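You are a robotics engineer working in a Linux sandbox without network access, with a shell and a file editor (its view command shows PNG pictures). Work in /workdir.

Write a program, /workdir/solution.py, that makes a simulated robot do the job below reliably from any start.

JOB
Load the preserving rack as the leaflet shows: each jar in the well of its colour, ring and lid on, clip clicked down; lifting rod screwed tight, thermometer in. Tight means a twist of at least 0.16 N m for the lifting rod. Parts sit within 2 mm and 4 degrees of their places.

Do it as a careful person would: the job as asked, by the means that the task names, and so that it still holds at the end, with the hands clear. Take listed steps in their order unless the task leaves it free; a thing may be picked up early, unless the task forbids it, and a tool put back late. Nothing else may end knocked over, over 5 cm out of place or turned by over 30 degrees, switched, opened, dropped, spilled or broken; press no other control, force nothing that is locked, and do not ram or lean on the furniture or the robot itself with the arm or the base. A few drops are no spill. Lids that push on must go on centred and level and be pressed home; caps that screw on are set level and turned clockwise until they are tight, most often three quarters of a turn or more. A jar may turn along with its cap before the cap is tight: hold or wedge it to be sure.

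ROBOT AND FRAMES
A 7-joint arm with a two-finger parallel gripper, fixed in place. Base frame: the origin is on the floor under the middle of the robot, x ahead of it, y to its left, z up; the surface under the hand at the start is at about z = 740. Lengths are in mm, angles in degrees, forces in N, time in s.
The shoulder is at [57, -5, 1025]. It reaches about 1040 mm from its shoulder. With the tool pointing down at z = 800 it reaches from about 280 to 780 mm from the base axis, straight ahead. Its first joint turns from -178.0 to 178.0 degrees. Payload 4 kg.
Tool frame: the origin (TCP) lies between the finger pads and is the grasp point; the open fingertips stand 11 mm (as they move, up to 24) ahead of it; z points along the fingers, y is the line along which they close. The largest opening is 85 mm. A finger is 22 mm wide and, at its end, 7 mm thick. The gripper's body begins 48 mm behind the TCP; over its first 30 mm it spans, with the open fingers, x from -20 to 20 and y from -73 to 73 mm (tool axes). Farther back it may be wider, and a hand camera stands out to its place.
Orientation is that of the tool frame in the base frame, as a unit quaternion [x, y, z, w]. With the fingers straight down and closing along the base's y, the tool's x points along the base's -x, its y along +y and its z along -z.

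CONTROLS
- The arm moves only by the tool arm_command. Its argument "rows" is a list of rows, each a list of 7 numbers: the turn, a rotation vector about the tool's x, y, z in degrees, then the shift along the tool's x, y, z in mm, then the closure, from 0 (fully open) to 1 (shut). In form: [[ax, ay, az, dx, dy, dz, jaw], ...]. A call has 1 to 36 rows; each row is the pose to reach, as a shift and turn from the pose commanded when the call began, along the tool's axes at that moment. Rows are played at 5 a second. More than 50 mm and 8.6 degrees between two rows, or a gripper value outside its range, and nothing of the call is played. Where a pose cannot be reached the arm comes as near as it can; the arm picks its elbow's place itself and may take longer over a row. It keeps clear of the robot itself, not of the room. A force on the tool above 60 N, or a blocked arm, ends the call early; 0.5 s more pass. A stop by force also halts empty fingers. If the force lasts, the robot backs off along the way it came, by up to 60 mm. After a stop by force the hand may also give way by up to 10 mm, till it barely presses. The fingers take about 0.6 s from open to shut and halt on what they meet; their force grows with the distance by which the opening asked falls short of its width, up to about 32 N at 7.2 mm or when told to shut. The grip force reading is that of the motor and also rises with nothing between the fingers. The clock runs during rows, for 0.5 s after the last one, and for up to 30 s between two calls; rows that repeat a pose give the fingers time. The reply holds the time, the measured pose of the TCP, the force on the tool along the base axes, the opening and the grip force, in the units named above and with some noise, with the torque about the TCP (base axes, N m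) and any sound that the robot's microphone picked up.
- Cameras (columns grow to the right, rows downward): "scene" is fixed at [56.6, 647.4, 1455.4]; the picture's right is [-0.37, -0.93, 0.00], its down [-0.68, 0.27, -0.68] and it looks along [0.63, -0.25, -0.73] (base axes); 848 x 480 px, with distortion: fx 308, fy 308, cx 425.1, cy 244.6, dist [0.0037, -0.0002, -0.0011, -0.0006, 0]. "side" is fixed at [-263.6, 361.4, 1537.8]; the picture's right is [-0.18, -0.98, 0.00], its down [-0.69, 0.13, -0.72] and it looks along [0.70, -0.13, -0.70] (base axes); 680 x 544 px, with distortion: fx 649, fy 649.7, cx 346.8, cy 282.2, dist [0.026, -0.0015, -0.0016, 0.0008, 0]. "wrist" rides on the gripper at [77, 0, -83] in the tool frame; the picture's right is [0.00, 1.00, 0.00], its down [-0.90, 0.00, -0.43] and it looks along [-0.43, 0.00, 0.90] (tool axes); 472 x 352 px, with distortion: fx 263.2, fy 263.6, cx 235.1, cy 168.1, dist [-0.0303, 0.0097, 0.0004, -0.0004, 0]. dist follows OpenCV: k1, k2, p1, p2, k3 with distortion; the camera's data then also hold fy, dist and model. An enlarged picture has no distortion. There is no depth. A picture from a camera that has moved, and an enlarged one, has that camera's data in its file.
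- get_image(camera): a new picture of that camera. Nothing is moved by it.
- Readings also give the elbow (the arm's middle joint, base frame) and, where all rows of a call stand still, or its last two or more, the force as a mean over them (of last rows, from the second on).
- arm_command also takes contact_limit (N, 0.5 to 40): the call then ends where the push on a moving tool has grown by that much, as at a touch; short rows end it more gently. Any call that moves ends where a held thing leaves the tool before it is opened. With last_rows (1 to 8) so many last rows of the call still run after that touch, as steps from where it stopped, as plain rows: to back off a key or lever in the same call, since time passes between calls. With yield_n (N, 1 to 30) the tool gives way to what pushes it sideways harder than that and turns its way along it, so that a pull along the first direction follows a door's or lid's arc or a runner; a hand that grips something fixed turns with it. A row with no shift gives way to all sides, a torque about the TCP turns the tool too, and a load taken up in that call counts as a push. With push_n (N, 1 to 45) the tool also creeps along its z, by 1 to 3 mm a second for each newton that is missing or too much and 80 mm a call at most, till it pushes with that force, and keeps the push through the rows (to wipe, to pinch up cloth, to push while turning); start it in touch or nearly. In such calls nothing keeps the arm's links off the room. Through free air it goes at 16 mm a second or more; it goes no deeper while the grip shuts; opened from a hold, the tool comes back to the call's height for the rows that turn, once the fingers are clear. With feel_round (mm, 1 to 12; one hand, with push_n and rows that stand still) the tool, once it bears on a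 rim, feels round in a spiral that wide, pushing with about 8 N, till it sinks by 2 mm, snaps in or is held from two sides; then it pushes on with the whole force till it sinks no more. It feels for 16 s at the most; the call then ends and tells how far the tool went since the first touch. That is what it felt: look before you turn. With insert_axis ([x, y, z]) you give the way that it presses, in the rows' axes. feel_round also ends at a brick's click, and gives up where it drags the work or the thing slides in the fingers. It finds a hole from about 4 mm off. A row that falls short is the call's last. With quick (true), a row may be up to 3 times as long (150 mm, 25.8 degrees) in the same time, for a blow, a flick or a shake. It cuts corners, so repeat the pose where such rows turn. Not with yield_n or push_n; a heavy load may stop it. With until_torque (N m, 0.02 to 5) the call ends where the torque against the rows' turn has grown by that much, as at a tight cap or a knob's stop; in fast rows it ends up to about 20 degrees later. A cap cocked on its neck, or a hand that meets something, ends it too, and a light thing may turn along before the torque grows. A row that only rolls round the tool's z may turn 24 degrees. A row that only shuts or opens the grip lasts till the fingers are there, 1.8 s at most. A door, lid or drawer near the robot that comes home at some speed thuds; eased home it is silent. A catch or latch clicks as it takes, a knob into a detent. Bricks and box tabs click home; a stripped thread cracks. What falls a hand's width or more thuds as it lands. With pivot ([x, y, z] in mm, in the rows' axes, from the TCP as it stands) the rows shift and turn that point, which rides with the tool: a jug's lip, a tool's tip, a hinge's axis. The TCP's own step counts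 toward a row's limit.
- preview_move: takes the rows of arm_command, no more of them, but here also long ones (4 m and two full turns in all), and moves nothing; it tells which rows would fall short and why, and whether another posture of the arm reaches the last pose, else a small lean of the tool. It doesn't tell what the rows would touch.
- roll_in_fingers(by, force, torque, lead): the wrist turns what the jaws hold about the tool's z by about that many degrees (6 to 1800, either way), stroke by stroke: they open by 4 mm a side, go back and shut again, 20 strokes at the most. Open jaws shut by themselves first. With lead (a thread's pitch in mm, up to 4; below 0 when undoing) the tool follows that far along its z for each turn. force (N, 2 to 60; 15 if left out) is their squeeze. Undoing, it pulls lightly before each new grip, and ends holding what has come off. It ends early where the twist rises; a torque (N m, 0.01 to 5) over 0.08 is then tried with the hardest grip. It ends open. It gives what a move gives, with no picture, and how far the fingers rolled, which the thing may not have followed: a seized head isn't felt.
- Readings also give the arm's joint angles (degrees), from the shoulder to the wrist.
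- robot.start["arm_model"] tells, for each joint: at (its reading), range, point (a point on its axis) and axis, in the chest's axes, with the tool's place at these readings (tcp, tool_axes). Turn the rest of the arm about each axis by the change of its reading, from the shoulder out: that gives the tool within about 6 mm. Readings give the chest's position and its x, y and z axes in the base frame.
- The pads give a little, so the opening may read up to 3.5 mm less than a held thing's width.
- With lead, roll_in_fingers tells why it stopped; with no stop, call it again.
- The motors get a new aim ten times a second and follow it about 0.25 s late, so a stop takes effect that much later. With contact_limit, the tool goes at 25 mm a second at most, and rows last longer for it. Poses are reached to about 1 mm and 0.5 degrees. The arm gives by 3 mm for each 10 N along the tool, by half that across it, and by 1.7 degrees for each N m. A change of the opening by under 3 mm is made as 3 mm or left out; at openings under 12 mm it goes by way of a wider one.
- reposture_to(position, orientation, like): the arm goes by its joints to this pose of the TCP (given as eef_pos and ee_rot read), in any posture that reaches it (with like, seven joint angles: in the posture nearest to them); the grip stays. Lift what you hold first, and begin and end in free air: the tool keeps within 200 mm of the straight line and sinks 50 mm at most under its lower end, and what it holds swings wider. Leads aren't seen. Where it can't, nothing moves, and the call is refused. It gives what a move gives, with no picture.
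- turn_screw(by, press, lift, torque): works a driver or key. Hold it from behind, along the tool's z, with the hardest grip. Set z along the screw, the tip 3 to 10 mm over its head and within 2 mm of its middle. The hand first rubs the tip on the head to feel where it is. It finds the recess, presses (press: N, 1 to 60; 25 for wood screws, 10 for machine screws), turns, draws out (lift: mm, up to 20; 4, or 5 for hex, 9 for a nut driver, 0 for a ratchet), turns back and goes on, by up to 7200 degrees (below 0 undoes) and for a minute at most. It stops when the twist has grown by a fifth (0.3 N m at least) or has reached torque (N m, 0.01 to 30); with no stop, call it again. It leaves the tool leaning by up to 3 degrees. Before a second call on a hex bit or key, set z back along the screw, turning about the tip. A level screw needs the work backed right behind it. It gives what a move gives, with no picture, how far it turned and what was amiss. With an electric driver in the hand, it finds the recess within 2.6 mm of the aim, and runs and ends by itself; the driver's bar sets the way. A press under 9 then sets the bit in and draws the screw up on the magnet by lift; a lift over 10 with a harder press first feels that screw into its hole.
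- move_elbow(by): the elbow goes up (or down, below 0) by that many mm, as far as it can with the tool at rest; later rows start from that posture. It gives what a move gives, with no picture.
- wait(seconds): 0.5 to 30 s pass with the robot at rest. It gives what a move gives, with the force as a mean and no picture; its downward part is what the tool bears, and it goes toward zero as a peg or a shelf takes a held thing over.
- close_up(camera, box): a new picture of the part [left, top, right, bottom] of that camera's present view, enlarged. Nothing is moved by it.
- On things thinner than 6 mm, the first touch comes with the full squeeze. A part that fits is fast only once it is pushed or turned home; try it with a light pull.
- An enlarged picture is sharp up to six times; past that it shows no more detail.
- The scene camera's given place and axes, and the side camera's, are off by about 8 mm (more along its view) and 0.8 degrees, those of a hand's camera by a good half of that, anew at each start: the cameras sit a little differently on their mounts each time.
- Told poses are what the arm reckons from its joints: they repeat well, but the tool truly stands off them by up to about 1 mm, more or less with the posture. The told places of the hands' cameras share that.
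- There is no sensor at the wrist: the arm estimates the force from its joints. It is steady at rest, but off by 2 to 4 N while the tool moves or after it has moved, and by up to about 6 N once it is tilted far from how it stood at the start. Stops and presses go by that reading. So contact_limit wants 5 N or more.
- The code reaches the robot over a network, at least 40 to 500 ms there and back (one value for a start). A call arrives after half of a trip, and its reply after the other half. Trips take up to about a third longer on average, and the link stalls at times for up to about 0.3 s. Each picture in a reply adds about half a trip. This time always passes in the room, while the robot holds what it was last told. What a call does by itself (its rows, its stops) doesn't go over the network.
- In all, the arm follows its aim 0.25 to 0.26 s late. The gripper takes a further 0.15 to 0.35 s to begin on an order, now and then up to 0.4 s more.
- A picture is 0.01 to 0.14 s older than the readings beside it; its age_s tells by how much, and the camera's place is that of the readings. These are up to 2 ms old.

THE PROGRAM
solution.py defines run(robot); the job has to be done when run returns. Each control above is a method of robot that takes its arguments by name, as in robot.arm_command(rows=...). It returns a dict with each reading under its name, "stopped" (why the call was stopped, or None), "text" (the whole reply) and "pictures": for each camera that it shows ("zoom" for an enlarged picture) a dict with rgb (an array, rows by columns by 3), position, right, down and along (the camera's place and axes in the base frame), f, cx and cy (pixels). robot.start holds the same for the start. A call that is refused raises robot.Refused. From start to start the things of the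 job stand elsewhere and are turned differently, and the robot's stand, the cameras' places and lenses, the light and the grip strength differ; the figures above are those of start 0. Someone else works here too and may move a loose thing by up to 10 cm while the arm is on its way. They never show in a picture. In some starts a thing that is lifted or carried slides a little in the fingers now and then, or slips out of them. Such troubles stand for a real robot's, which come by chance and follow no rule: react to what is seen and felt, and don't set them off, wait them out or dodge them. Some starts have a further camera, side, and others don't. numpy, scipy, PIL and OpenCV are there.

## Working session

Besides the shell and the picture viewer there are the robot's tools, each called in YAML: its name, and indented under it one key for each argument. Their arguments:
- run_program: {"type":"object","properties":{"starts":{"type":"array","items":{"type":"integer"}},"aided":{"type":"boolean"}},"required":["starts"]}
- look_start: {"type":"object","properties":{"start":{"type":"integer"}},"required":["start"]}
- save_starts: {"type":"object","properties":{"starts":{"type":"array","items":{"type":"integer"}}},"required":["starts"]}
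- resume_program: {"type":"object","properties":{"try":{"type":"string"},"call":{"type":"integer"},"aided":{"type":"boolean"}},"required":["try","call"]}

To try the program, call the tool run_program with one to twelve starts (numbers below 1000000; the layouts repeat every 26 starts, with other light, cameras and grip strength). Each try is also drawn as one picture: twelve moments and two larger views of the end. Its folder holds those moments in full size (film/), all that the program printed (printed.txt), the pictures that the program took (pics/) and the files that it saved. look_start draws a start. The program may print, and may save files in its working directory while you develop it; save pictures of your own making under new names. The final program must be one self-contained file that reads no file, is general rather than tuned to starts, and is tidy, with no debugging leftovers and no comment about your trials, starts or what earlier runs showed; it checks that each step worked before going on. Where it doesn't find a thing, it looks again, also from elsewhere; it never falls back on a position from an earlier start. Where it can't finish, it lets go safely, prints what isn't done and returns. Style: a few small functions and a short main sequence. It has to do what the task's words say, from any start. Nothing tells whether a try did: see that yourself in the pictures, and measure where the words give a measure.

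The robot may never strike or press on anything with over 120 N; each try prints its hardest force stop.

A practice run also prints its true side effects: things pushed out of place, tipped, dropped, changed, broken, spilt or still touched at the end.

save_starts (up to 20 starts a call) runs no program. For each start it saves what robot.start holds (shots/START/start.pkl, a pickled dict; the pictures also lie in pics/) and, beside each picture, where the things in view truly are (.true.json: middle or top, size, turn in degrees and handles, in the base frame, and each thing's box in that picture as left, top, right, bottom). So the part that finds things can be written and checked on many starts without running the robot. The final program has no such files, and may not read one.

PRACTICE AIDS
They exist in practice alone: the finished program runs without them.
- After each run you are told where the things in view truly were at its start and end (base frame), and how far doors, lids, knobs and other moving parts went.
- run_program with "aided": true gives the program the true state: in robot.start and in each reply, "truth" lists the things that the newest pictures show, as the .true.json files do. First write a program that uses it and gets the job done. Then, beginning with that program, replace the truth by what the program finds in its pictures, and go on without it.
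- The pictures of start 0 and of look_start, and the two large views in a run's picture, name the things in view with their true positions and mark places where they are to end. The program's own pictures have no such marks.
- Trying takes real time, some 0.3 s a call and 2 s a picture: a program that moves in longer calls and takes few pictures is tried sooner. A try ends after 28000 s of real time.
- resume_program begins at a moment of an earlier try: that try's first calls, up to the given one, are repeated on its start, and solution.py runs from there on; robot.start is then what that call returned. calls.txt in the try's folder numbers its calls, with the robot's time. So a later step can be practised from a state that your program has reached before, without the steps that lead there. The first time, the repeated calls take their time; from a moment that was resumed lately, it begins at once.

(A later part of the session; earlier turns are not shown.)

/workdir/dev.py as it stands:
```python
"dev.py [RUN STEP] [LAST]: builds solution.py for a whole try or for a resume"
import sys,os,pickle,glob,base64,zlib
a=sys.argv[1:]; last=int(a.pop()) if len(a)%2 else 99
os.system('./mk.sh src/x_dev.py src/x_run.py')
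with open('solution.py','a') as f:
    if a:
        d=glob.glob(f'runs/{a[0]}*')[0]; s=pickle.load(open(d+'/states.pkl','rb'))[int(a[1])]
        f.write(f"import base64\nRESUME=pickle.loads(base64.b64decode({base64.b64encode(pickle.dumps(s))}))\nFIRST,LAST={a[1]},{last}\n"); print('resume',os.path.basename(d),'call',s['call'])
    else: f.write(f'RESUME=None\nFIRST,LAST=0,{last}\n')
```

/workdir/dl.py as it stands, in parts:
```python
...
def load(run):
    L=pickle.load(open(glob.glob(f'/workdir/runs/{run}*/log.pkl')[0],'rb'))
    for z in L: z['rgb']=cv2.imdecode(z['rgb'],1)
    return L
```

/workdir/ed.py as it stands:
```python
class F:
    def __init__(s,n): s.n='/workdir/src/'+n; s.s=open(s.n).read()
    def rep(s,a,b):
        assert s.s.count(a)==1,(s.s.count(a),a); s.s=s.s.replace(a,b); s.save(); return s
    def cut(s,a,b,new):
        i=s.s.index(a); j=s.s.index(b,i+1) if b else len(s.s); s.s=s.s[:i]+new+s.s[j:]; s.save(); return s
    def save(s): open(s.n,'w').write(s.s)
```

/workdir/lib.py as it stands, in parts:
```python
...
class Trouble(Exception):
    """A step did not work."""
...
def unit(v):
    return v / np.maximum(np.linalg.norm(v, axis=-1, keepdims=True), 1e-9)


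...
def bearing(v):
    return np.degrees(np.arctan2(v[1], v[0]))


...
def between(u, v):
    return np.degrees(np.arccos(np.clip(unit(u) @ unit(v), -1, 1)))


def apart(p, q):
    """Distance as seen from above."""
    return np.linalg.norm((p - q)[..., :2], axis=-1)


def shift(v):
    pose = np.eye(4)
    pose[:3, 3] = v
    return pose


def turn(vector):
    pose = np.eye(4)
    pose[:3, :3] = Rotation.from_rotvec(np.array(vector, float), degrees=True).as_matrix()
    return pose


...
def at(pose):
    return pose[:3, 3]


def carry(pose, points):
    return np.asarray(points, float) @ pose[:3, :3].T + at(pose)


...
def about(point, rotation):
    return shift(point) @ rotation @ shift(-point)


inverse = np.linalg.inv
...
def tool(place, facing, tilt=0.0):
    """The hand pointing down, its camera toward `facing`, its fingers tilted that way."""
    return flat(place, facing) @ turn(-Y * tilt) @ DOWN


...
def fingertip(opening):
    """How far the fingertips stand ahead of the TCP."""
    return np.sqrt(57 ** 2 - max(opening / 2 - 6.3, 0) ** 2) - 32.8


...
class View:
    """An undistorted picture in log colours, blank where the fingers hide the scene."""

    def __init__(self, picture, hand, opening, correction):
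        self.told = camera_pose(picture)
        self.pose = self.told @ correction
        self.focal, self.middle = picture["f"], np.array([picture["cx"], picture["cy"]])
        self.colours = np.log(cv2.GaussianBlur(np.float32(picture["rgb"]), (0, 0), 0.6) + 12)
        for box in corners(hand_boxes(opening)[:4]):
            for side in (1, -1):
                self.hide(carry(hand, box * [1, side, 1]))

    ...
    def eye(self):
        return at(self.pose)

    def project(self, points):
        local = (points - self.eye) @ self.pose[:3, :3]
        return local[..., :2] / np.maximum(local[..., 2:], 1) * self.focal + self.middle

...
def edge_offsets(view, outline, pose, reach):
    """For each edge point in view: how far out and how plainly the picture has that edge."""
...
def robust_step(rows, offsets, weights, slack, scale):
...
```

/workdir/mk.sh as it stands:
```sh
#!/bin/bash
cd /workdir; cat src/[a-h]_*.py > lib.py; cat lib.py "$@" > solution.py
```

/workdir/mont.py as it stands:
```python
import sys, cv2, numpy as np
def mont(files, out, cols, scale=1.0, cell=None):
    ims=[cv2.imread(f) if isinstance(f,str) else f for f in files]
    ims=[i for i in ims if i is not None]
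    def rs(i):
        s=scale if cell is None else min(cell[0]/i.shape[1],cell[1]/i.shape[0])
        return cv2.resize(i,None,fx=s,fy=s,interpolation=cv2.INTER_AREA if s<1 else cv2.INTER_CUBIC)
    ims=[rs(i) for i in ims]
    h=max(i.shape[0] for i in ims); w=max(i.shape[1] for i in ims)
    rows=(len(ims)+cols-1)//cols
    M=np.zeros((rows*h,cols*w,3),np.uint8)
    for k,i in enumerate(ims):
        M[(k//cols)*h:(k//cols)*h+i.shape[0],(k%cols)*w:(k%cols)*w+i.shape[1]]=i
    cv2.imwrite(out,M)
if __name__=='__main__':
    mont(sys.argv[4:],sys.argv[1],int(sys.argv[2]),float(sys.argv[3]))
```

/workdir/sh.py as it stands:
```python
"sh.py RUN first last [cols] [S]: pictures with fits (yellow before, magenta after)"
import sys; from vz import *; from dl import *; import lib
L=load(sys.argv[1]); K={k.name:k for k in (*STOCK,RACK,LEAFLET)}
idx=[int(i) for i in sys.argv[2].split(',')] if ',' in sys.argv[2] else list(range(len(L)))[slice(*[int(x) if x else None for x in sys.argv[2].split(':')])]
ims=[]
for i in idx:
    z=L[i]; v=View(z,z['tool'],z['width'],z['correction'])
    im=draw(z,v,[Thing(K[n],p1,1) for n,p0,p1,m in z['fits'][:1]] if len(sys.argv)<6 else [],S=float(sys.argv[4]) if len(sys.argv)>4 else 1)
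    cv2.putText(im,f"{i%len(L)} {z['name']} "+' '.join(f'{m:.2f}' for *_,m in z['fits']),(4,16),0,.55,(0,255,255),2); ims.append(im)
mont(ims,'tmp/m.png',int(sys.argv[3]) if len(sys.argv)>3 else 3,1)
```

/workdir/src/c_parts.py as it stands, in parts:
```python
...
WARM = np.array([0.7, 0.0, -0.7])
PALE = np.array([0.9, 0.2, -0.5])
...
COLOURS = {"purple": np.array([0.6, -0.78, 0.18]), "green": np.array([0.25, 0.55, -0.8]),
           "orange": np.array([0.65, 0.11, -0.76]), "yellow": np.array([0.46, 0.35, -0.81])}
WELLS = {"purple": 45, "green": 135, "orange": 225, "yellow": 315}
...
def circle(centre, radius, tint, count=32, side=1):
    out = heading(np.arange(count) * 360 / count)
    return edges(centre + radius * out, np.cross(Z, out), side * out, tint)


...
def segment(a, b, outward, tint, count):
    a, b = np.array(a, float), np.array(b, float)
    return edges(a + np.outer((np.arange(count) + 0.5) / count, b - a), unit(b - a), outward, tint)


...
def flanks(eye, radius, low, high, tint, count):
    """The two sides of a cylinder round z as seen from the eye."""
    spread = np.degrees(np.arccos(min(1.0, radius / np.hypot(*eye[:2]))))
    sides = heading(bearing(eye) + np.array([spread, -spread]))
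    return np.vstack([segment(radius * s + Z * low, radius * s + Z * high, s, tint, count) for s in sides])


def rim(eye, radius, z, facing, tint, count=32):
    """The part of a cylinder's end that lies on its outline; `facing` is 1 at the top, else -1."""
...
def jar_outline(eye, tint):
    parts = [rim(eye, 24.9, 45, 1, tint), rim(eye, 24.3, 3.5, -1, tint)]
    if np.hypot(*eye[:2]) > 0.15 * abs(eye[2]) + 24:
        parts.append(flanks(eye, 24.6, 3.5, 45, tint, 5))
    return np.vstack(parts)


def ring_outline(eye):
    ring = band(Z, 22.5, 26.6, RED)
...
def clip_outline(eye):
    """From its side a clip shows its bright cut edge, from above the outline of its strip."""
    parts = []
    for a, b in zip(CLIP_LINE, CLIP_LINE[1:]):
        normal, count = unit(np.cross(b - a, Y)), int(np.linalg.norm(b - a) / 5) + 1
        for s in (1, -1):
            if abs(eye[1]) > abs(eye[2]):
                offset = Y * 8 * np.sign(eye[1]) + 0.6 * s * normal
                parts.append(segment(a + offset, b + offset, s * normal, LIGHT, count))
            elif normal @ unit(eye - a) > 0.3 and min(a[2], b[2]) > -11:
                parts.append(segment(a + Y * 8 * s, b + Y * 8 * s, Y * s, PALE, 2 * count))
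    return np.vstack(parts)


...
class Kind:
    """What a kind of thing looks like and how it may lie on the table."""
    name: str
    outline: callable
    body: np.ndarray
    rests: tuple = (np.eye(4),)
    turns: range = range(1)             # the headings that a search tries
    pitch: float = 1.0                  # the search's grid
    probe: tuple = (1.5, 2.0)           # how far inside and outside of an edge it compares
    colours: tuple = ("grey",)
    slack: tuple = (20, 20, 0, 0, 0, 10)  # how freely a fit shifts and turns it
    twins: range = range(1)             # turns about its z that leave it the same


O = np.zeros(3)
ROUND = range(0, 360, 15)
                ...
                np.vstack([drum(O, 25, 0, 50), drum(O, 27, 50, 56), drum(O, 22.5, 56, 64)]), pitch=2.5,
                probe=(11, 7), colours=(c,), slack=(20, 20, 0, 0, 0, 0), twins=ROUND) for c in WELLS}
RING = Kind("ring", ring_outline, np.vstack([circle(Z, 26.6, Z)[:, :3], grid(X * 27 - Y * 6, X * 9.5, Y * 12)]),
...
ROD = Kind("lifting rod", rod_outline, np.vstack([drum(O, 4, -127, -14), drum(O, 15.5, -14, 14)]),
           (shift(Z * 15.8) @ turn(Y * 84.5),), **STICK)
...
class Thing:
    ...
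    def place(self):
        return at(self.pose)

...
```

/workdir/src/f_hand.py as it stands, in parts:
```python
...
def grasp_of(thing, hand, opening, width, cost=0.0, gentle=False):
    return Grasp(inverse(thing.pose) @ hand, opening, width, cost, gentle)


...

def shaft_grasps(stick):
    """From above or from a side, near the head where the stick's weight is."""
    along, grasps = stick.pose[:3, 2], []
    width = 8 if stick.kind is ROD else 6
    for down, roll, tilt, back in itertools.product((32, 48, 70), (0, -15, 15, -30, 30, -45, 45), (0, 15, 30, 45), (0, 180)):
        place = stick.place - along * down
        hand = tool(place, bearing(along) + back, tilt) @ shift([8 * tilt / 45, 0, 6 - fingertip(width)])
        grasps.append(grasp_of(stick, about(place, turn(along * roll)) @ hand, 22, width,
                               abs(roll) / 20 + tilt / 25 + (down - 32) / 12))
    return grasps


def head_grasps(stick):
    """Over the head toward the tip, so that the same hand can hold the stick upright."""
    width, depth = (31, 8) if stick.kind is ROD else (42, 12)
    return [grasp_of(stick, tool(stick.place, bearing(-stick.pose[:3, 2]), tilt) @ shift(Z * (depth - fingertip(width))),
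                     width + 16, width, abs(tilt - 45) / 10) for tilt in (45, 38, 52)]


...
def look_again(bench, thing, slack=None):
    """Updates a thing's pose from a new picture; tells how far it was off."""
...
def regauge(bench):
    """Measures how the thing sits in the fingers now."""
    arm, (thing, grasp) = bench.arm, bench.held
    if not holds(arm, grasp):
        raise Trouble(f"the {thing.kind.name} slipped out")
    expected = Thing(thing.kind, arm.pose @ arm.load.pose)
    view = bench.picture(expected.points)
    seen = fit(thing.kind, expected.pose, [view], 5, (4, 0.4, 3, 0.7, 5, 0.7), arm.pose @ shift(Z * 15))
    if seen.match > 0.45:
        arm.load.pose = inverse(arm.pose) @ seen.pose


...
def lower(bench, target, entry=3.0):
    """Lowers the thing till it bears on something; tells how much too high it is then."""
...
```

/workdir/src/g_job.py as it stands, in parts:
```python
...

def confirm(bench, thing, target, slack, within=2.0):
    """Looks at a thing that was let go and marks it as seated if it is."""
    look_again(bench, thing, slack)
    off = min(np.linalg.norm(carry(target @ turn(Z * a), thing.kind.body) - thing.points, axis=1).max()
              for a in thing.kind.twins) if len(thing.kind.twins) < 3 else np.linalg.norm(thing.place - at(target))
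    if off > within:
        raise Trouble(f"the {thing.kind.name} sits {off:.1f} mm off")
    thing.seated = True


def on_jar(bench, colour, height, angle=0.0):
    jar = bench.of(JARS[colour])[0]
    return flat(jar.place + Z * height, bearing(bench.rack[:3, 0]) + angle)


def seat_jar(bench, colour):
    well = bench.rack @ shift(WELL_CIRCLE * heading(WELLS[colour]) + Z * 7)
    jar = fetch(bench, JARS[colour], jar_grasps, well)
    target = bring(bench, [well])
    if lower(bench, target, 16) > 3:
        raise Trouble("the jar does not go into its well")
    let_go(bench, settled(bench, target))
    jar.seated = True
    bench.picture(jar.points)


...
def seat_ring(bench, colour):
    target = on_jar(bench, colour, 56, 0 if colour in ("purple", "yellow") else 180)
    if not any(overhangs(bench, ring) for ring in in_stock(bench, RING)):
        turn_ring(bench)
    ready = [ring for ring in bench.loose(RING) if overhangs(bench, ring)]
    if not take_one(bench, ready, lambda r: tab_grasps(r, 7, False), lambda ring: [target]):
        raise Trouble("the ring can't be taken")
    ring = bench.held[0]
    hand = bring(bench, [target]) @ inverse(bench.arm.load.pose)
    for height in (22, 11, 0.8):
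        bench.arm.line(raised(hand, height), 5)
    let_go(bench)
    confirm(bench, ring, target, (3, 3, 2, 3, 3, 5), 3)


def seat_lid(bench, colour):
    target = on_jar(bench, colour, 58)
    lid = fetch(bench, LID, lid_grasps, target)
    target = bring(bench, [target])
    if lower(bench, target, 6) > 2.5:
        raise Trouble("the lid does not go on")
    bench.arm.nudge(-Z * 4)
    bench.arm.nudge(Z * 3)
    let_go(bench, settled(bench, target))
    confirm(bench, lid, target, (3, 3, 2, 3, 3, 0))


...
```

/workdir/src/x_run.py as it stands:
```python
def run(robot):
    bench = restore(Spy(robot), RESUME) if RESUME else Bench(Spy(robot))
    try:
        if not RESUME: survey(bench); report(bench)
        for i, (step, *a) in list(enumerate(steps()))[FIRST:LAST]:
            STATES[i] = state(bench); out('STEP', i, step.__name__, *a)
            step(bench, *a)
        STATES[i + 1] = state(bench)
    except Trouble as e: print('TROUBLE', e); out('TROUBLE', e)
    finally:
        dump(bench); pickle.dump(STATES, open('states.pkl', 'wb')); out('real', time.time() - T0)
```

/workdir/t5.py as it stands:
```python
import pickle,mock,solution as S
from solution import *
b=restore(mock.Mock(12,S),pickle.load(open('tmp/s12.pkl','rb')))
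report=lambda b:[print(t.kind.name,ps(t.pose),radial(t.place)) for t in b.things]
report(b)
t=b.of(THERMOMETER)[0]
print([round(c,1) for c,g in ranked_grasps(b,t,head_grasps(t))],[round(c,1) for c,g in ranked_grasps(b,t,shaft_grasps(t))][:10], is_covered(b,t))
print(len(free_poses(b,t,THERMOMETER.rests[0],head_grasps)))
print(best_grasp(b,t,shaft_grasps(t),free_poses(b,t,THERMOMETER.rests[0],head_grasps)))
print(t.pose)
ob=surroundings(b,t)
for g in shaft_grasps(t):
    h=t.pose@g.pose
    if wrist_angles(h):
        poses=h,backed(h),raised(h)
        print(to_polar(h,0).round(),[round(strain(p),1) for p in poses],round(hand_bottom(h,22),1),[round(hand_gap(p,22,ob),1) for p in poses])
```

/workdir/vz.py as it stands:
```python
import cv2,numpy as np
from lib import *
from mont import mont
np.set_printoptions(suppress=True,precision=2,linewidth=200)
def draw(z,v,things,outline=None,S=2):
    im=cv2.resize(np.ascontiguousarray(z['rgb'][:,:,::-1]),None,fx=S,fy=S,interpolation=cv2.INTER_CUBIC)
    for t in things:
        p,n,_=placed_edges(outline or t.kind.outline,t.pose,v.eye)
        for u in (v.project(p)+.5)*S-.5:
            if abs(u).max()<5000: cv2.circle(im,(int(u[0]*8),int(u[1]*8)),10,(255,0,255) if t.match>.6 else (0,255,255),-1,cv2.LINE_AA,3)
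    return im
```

View /workdir/tmp/m.png

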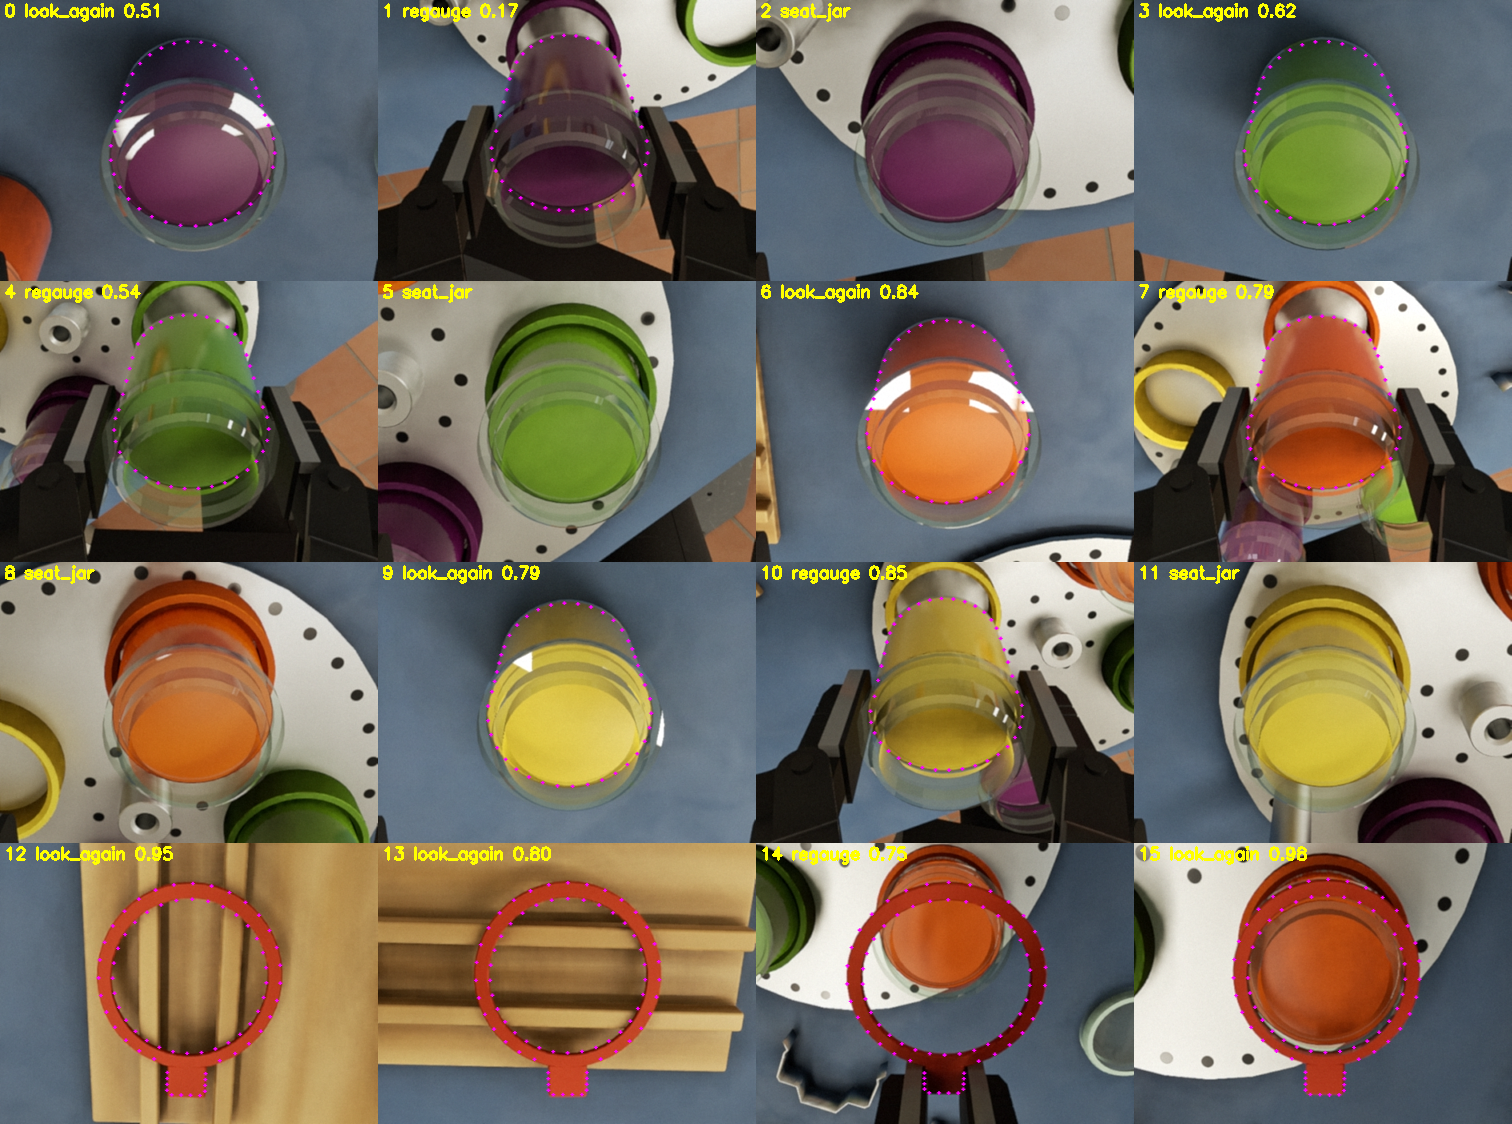

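```bash
cd /workdir; cat > t6.py <<'E'
from vz import *; from dl import *; import lib
L=load('020'); V=[View(z,z['tool'],z['width'],z['correction']) for z in L]
def outline(eye,d,tint):
    return np.vstack([rim(eye,d[0],d[1],1,tint),rim(eye,d[2],d[3],-1,tint)])
for c,i in zip(WELLS,(0,3,6,9)):
    tint=.85*COLOURS[c]+.15*WARM
    d=np.array([24,48,24,3.]); sh=np.zeros(2); poses=[L[i]['fits'][0][2],L[i+1]['fits'][0][1]]
    for it in range(8):
        rows=[];offs=[];w=[]
        for v,P in zip(V[i:i+2],poses):
            pose=P@shift([*sh,0])
            pts,n,off,pl,px,_=edge_offsets(v,lambda eye:outline(eye,d,tint),pose,3 if it<3 else 1.5)
            loc=carry(inverse(pose),pts); n=n@pose[:3,:3]; top=loc[:,2]>20; rad=(unit(loc*[1,1,0])*n).sum(1)
            rows.append(np.c_[n[:,:2],rad*top,n[:,2]*top,rad*~top,n[:,2]*~top]); offs.append(off); w.append(pl)
        rows,offs,w=map(np.concatenate,(rows,offs,w)); s=robust_step(rows,offs,w,np.array([.3,1,3,5,3,5.]),.4)
        sh+=s[:2]; d+=s[2:]
    print(c,sh,d,'plain',w.mean().round(2),'agree',(w*(abs(offs)<.6)).mean().round(2))
ims=[]
for i in (7,10,6,9):
    z=L[i];v=V[i];P=z['fits'][0][1 if z['name']=='regauge' else 2]
    im=cv2.resize(np.ascontiguousarray(z['rgb'][:,:,::-1]),None,fx=2,fy=2,interpolation=cv2.INTER_CUBIC)
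    for r,h,c in [(24,2,(0,0,0)),(24,48,(0,255,0)),(26.8,56,(255,0,0)),(22.3,64,(255,255,255))]:
        for u in v.project(carry(P,circle(Z*h,r,Z,40)[:,:3])): cv2.circle(im,(int(u[0]*2+.5),int(u[1]*2+.5)),2,c,-1)
    ims.append(im[40:680,220:730])
mont(ims,'tmp/m.png',4,.74)
E
python t6.py
```

```text
purple [0.08 0.14] [24.97 45.32 24.62  3.94] plain 0.59 agree 0.56
green [0.33 0.72] [24.87 46.62 24.74  6.32] plain 0.83 agree 0.72
orange [0.2  0.42] [25.02 46.24 24.76  5.69] plain 0.96 agree 0.86
yellow [0.21 1.07] [24.85 47.42 24.65  7.96] plain 0.96 agree 0.89
```

View /workdir/tmp/m.png

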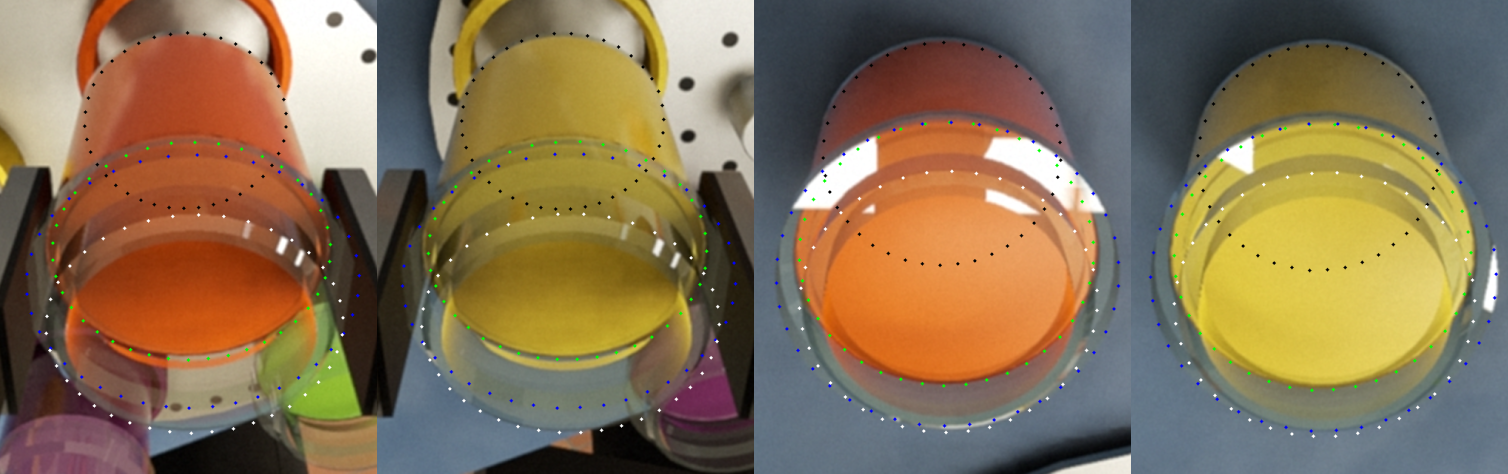

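```bash
cd /workdir; python - <<'E'
from ed import F
F('c_parts.py').rep("rim(eye, 24.9, 45, 1, tint), rim(eye, 24.3, 3.5, -1, tint)","rim(eye, 24.5, 47, 1, tint), rim(eye, 24.4, 3.5, -1, tint)").rep("flanks(eye, 24.6, 3.5, 45, tint, 5)","flanks(eye, 24.5, 3.5, 47, tint, 5)").rep('''    twins: range = range(1)             # turns about its z that leave it the same
''','''    twins: range = range(1)             # turns about its z that leave it the same
    slip: tuple = (4, 0.4, 3, 0.7, 5, 0.7)  # how freely a fit moves it in the fingers
''').rep("slack=(20, 20, 0, 0, 0, 0), twins=ROUND) for c in WELLS}","slack=(20, 20, 0, 0, 0, 0), twins=ROUND,\n                slip=(0.2, 0.1, 1, 0, 0.2, 0)) for c in WELLS}")
F('f_hand.py').rep("(4, 0.4, 3, 0.7, 5, 0.7), arm.pose","thing.kind.slip, arm.pose")
F('g_job.py').cut("def confirm(","def on_jar",'''def confirm(bench, thing, target):
    """Looks at a thing that was let go and marks it as seated if it is."""
    look_again(bench, thing, (3, 3, 2, 3, 3, 5 * (len(thing.kind.twins) < 3)))
    tilt, high = between(thing.pose[:3, 2], Z), thing.place[2] - target[2, 3]
    if apart(thing.place, at(target)) > 3 or tilt > 5 or abs(high) > 4.5:
        raise Trouble(f"the {thing.kind.name} does not sit right")
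    thing.seated = True


''').rep("confirm(bench, ring, target, (3, 3, 2, 3, 3, 5), 3)","confirm(bench, ring, target)").rep("confirm(bench, lid, target, (3, 3, 2, 3, 3, 0))","confirm(bench, lid, target)").rep("if lower(bench, target, 16) > 3:","if lower(bench, target, 16) > 10:")
E
python dev.py 020 4 7
```

```text
resume 020_start12 call 162
```

resume_program:
  try: "020_start12"
  call: 162
  aided: true

```text
start 12: the program ran to its end; ended at 338 s after 87 calls; force stops 0; side effects: none; picture: runs/021_start12/film.png
truly, at the start (base frame, mm): preserving rack middle [436.0, 192.0, 766.0], turned 46.0 degrees; green baby food jar middle [233.0, 345.0, 772.0], turned -55.0 degrees; rubber sealing ring middle [335.0, 482.0, 756.0], turned 44.0 degrees; glass jar lid middle [557.0, -21.0, 746.0], turned -18.0 degrees; orange baby food jar middle [511.0, 360.0, 772.0], turned 97.0 degrees; rubber sealing ring middle [401.0, 414.0, 756.0], turned 44.0 degrees; glass jar lid middle [625.0, -80.0, 746.0], turned -125.0 degrees; yellow baby food jar middle [190.0, 493.0, 772.0], turned -152.0 degrees; rubber sealing ring middle [396.0, 542.0, 756.0], turned 44.0 degrees; glass jar lid middle [632.0, 224.0, 746.0], turned 147.0 degrees; purple baby food jar middle [598.0, 317.0, 772.0], turned 40.0 degrees; rubber sealing ring middle [463.0, 474.0, 756.0], turned 44.0 degrees; glass jar lid middle [738.0, 27.0, 746.0], turned 137.0 degrees; preserving thermometer middle [907.0, 186.0, 752.0], turned 54.0 degrees; spring clip middle [603.0, 36.0, 748.0], turned -63.0 degrees; spring clip middle [530.0, 73.0, 748.0], turned 24.0 degrees
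truly, at the end (base frame, mm): preserving rack middle [436.0, 192.0, 766.0], turned 46.0 degrees; green baby food jar middle [438.0, 126.0, 779.0], turned -115.0 degrees; rubber sealing ring middle [335.0, 482.0, 756.0], turned 44.0 degrees; glass jar lid middle [501.0, 192.0, 811.0], turned -17.0 degrees; orange baby food jar middle [502.0, 192.0, 779.0], turned 70.0 degrees; rubber sealing ring middle [506.0, 189.0, 804.0], turned 46.0 degrees; glass jar lid middle [625.0, -80.0, 746.0], turned -125.0 degrees; yellow baby food jar middle [436.0, 259.0, 779.0], turned 149.0 degrees; rubber sealing ring middle [396.0, 542.0, 756.0], turned 44.0 degrees; glass jar lid middle [632.0, 224.0, 746.0], turned 147.0 degrees; purple baby food jar middle [370.0, 191.0, 779.0], turned 41.0 degrees; rubber sealing ring middle [463.0, 474.0, 756.0], turned 44.0 degrees; preserving thermometer middle [907.0, 186.0, 752.0], turned 54.0 degrees; spring clip middle [603.0, 36.0, 748.0], turned -63.0 degrees; spring clip middle [530.0, 73.0, 748.0], turned 24.0 degrees; spring clip middle [502.0, 192.0, 810.0], turned 46.0 degrees
```

```bash
cd /workdir; cat runs/021*/log.txt | cut -c1-200;  python sh.py 021 3: 4 0.8
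```

```text
[162] STEP 4 seat_ring orange
[162] take ring polar [536.  47. 779.  -0.  -0.  88.] open 19 cost 0.0 t 37
[165]   look_again #0 ring m 0.95 d [ 0.6 -0.7  0. ] [ 0.   0.  -1.1] [397.9 418.2 755. ] yaw -46.0 tilt 0.0 TRUE [401.0, 414.0, 756.0] yaw 44.0 tilt 0 z [755.0, 757.0]
[170]   width 12.0
[174] take ring polar [500.  52. 772.   0.   0.  -6.] open 19 cost 0.0 t 47
[177]   look_again #1 ring m 0.80 d [ 0.4 -1.3  0. ] [0.  0.  0.7] [396.8 419.7 755. ] yaw -134.2 tilt 0.0 TRUE [393.0, 415.0, 756.0] yaw -44.0 tilt 0 z [755.0, 757.0]
[182]   width 12.0
[185]   regauge #2 ring m 0.75 d [-0.   0.1 -0.8] [-0.1  1.   0.2] [504.3 194.2 848.5] yaw -44.0 tilt 1.2 TRUE [508.0, 190.0, 848.0] yaw 46.0 tilt 1 z [846.0, 850.0]
[191]   look_again #3 ring m 0.98 d [-0.5  0.3  1.4] [ 0.5 -0.5 -0.2] [503.2 194.  805.9] yaw -44.3 tilt 0.7 TRUE [507.0, 189.0, 804.0] yaw 46.0 tilt 0 z [803.0, 805.0]
[191] STEP 5 seat_lid orange
[191] take lid polar [499.  -2. 763.  -0.  -0.   2.] open 70 cost 0.0 t 60
[194]   look_again #4 lid m 0.90 d [-0.2 -0.8  0. ] [0. 0. 0.] [558.  -20.4 740. ] yaw 0.0 tilt 0.0 TRUE [557.0, -21.0, 746.0] yaw -18.0 tilt 0 z [740.0, 752.0]
[199]   width 53.6
[202]   regauge #5 lid m 0.64 d [-0.5 -0.3  0.2] [ 0.1  0.6 -0. ] [503.8 193.9 850.3] yaw 0.5 tilt 0.4 TRUE [503.0, 194.0, 856.0] yaw -18.0 tilt 0 z [850.0, 862.0]
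[205]    arm_ [504.7, 192.8, 828.3] F [1.2, -0.2, 1.4] w 53.6 stopped in row 1: TOUCH  
[205]   lower [484.  23. 828.   0.   1. -22.] err [ 0.4 -0.2  0.2] [-0.  -0.3 -0.1]
[210]   look_again #6 lid m 0.80 d [-0.8  0.2 -0.9] [-0.1  0.5 -0. ] [503.1 193.3 804.1] yaw 0.9 tilt 0.5 TRUE [503.0, 193.0, 811.0] yaw -17.0 tilt 0 z [805.0, 817.0]
[210] STEP 6 seat_clip orange
[210] take clip polar [786.   1. 763.  -6. -40.  -9.] open 76 cost 0.3 t 78
[213]   look_again #7 clip m 0.95 d [ 0.4 -0.2  0. ] [0. 0. 0.] [851.   11.1 748. ] yaw -97.6 tilt 90.0 
[218]   width 61.2
[222]   regauge #8 clip m 0.57 d [ 0.5 -0.2 -1. ] [-0.1  0.2  0.1] [164.7 520.4 803.4] yaw 78.5 tilt 0.3 
[225]    arm_ [151.8, 522.6, 763.2] F [2.2, -0.3, 0.8] w 61.2 stopped in row 1: TOUCH  
[225]   lower [530.  80. 764. -50.   2.  88.] err [-0.   0.2 -0.8] [ 0.3 -0.4 -0.1]
[227] take clip polar [530.  78. 794.   0.   0.  -0.] open 32 cost 0.0 t 91
[230]   look_again #9 clip m 0.94 d [ 1.9 -1.3  0. ] [ 0.   0.  -0.1] [167.3 521.1 759. ] yaw 78.4 tilt 0.0 
[235]   width 16.0
[238]   regauge #10 clip m 0.15 d [ 6.3 -0.3 -2.7] [ 0.3  6.2 -0.5] [509.3 201.2 867.7] yaw 46.6 tilt 6.1 
[241]    arm_ [504.2, 193.9, 846.9] F [0.8, 0.4, 1.4] w 16.0 stopped in row 2: TOUCH  
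[241]   lower [484.  24. 846.  -0.  -0.  22.] err [0.8 0.6 1. ] [ 0. -0.  0.]
[245]    arm_ [504.3, 193.6, 845.6] F [0.1, -0.5, 22.8] w 16.0  heard: snap 
[249] real 106.67086935043335
```

View /workdir/tmp/m.png

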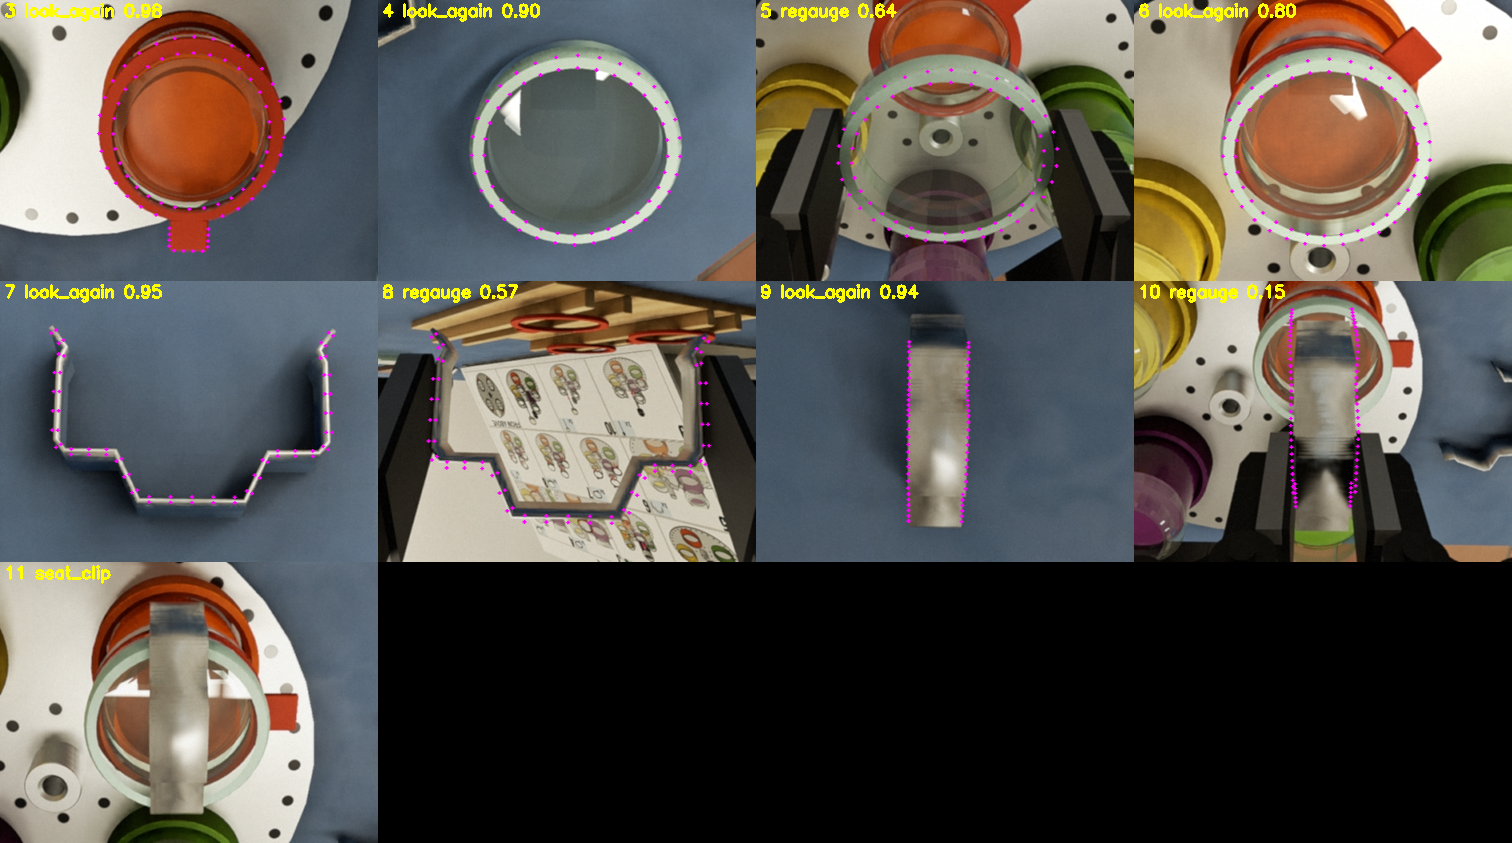

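```bash
cd /workdir; python - <<'E'
from ed import F
F('f_hand.py').cut("def shaft_grasps","def head_grasps",'''def stick_grasps(stick):
    """From above or from a side, best near the head where the stick's weight is."""
    along, grasps = stick.pose[:3, 2], []
    head, shaft = (31, 8) if stick.kind is ROD else (42, 6)
    holds = (30, shaft, 0), (0, head, 1), (48, shaft, 1.5), (70, shaft, 3)
    for (down, width, cost), roll, tilt, back in itertools.product(
            holds, range(-40, 41, 8), range(0, 55, 9), (0, 180)):
        place = stick.place - along * down
        hand = tool(place, bearing(along) + back, tilt) @ shift([8 * tilt / 45, 0, 6 - fingertip(width)])
        grasps.append(grasp_of(stick, about(place, turn(along * roll)) @ hand, width + 12, width,
                               cost + abs(roll) / 20 + tilt / 25))
    return grasps


''')
F('g_job.py').rep("shaft_grasps","stick_grasps")
F('c_parts.py').rep('''    return np.vstack(parts)


def rod_outline''','''    for s in (1, -1):
        if abs(eye[1]) < abs(eye[2]):
            x, z = (30.7, -18.8) if eye[0] * s > 40 else (28.3, 8)
            parts.append(segment((x * s, -7, z), (x * s, 7, z), X * s, PALE, 8))
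    return np.vstack(parts)


def rod_outline''')
E
sed -i 's/shaft_grasps/stick_grasps/g' t5.py; python dev.py; time python t5.py | tail -n +23 | sed 's/np.float64//g' | awk 'NR<8 || !/\[-|\(-/' | head -40
```

```text
[] [(4.2), (5.9)] False
14
((5.757539943955819), Grasp(pose=array([[ -0.6,   0.1,   0.8, -19.3],
       [ -0.1,  -1. ,   0.1,  -2.7],
       [  0.8,   0. ,   0.6, -33.7],
       [  0. ,   0. ,   0. ,   1. ]]), opening=18, width=6, cost=2.2, gentle=False))
[[  0.1   0.6   0.8 949.7]
 [ -0.1   0.8  -0.6 157.2]
 [ -1.   -0.    0.2 761.3]
 [  0.    0.    0.    1. ]]
[876.  12. 774. -28. -36. -49.] [(0.3), (0.2), (0.3)] 747.1 [(3.4), (9.7), (27.0)]
[875.  12. 774. -35. -42. -50.] [(0.3), (0.3), (0.2)] 748.8 [(2.1), (3.2), (17.7)]
[896.  10. 778. -34. -42. -48.] [(0.6), (0.3), (0.4)] 753.1 [(2.2), (8.2), (25.9)]
[897.  10. 778. -15. -36. -48.] [(0.5), (0.2), (0.7)] 747.6 [(2.8), (25.3), (36.4)]
[896.  10. 778. -22. -42. -49.] [(0.2), (0.3), (0.2)] 749.0 [(0.2), (23.3), (37.6)]
[897.  10. 776.  -2. -36. -47.] [(0.2), (0.1), (0.4)] 744.9 [(2.4), (23.8), (32.5)]
[896.  10. 775.  10. -35. -44.] [(0.5), (0.1), (0.8)] 743.1 [(6.2), (23.4), (30.9)]
[895.  10. 774.  16. -41. -44.] [(0.0), (0.0), (0.0)] 741.8 [(2.2), (19.9), (29.6)]
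[866.  12. 771. -22. -30. -49.] [(0.8), (0.2), (1.0)] 742.6 [(3.4), (11.1), (27.0)]
[864.  12. 771. -29. -36. -50.] [(0.2), (0.2), (0.2)] 743.8 [(1.5), (7.8), (20.9)]
real	0m1.912s
user	0m1.966s
sys	0m0.068s
```

```bash
cd /workdir; python dev.py 021 7 99
```

```text
resume 021_start12 call 249
```

resume_program:
  try: "021_start12"
  call: 249
  aided: true

```text
start 12: the program ran to its end; ended at 1021 s after 327 calls; force stops 0; side effects: none; picture: runs/022_start12/film.png
truly, at the start (base frame, mm): preserving rack middle [436.0, 192.0, 766.0], turned 46.0 degrees; green baby food jar middle [233.0, 345.0, 772.0], turned -55.0 degrees; rubber sealing ring middle [335.0, 482.0, 756.0], turned 44.0 degrees; glass jar lid middle [557.0, -21.0, 746.0], turned -18.0 degrees; orange baby food jar middle [511.0, 360.0, 772.0], turned 97.0 degrees; rubber sealing ring middle [401.0, 414.0, 756.0], turned 44.0 degrees; glass jar lid middle [625.0, -80.0, 746.0], turned -125.0 degrees; yellow baby food jar middle [190.0, 493.0, 772.0], turned -152.0 degrees; rubber sealing ring middle [396.0, 542.0, 756.0], turned 44.0 degrees; glass jar lid middle [632.0, 224.0, 746.0], turned 147.0 degrees; purple baby food jar middle [598.0, 317.0, 772.0], turned 40.0 degrees; rubber sealing ring middle [463.0, 474.0, 756.0], turned 44.0 degrees; glass jar lid middle [738.0, 27.0, 746.0], turned 137.0 degrees; preserving thermometer middle [907.0, 186.0, 752.0], turned 54.0 degrees; spring clip middle [603.0, 36.0, 748.0], turned -63.0 degrees; spring clip middle [530.0, 73.0, 748.0], turned 24.0 degrees
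truly, at the end (base frame, mm): preserving rack middle [436.0, 192.0, 766.0], turned 46.0 degrees; green baby food jar middle [437.0, 126.0, 779.0], turned -115.0 degrees; rubber sealing ring middle [441.0, 122.0, 804.0], turned 46.0 degrees; glass jar lid middle [502.0, 192.0, 811.0], turned -17.0 degrees; orange baby food jar middle [502.0, 193.0, 779.0], turned 70.0 degrees; rubber sealing ring middle [506.0, 189.0, 804.0], turned 46.0 degrees; glass jar lid middle [437.0, 125.0, 811.0], turned -109.0 degrees; yellow baby food jar middle [435.0, 258.0, 779.0], turned 148.0 degrees; rubber sealing ring middle [430.0, 262.0, 804.0], turned -135.0 degrees; glass jar lid middle [369.0, 190.0, 811.0], turned 147.0 degrees; purple baby food jar middle [369.0, 190.0, 779.0], turned 42.0 degrees; rubber sealing ring middle [365.0, 193.0, 804.0], turned -134.0 degrees; glass jar lid middle [435.0, 258.0, 811.0], turned 168.0 degrees; preserving thermometer middle [603.0, 113.0, 752.0], turned 3.0 degrees; spring clip middle [369.0, 190.0, 810.0], turned -134.0 degrees; spring clip middle [437.0, 126.0, 810.0], turned 46.0 degrees
TROUBLE no room to grip the thermometer
```

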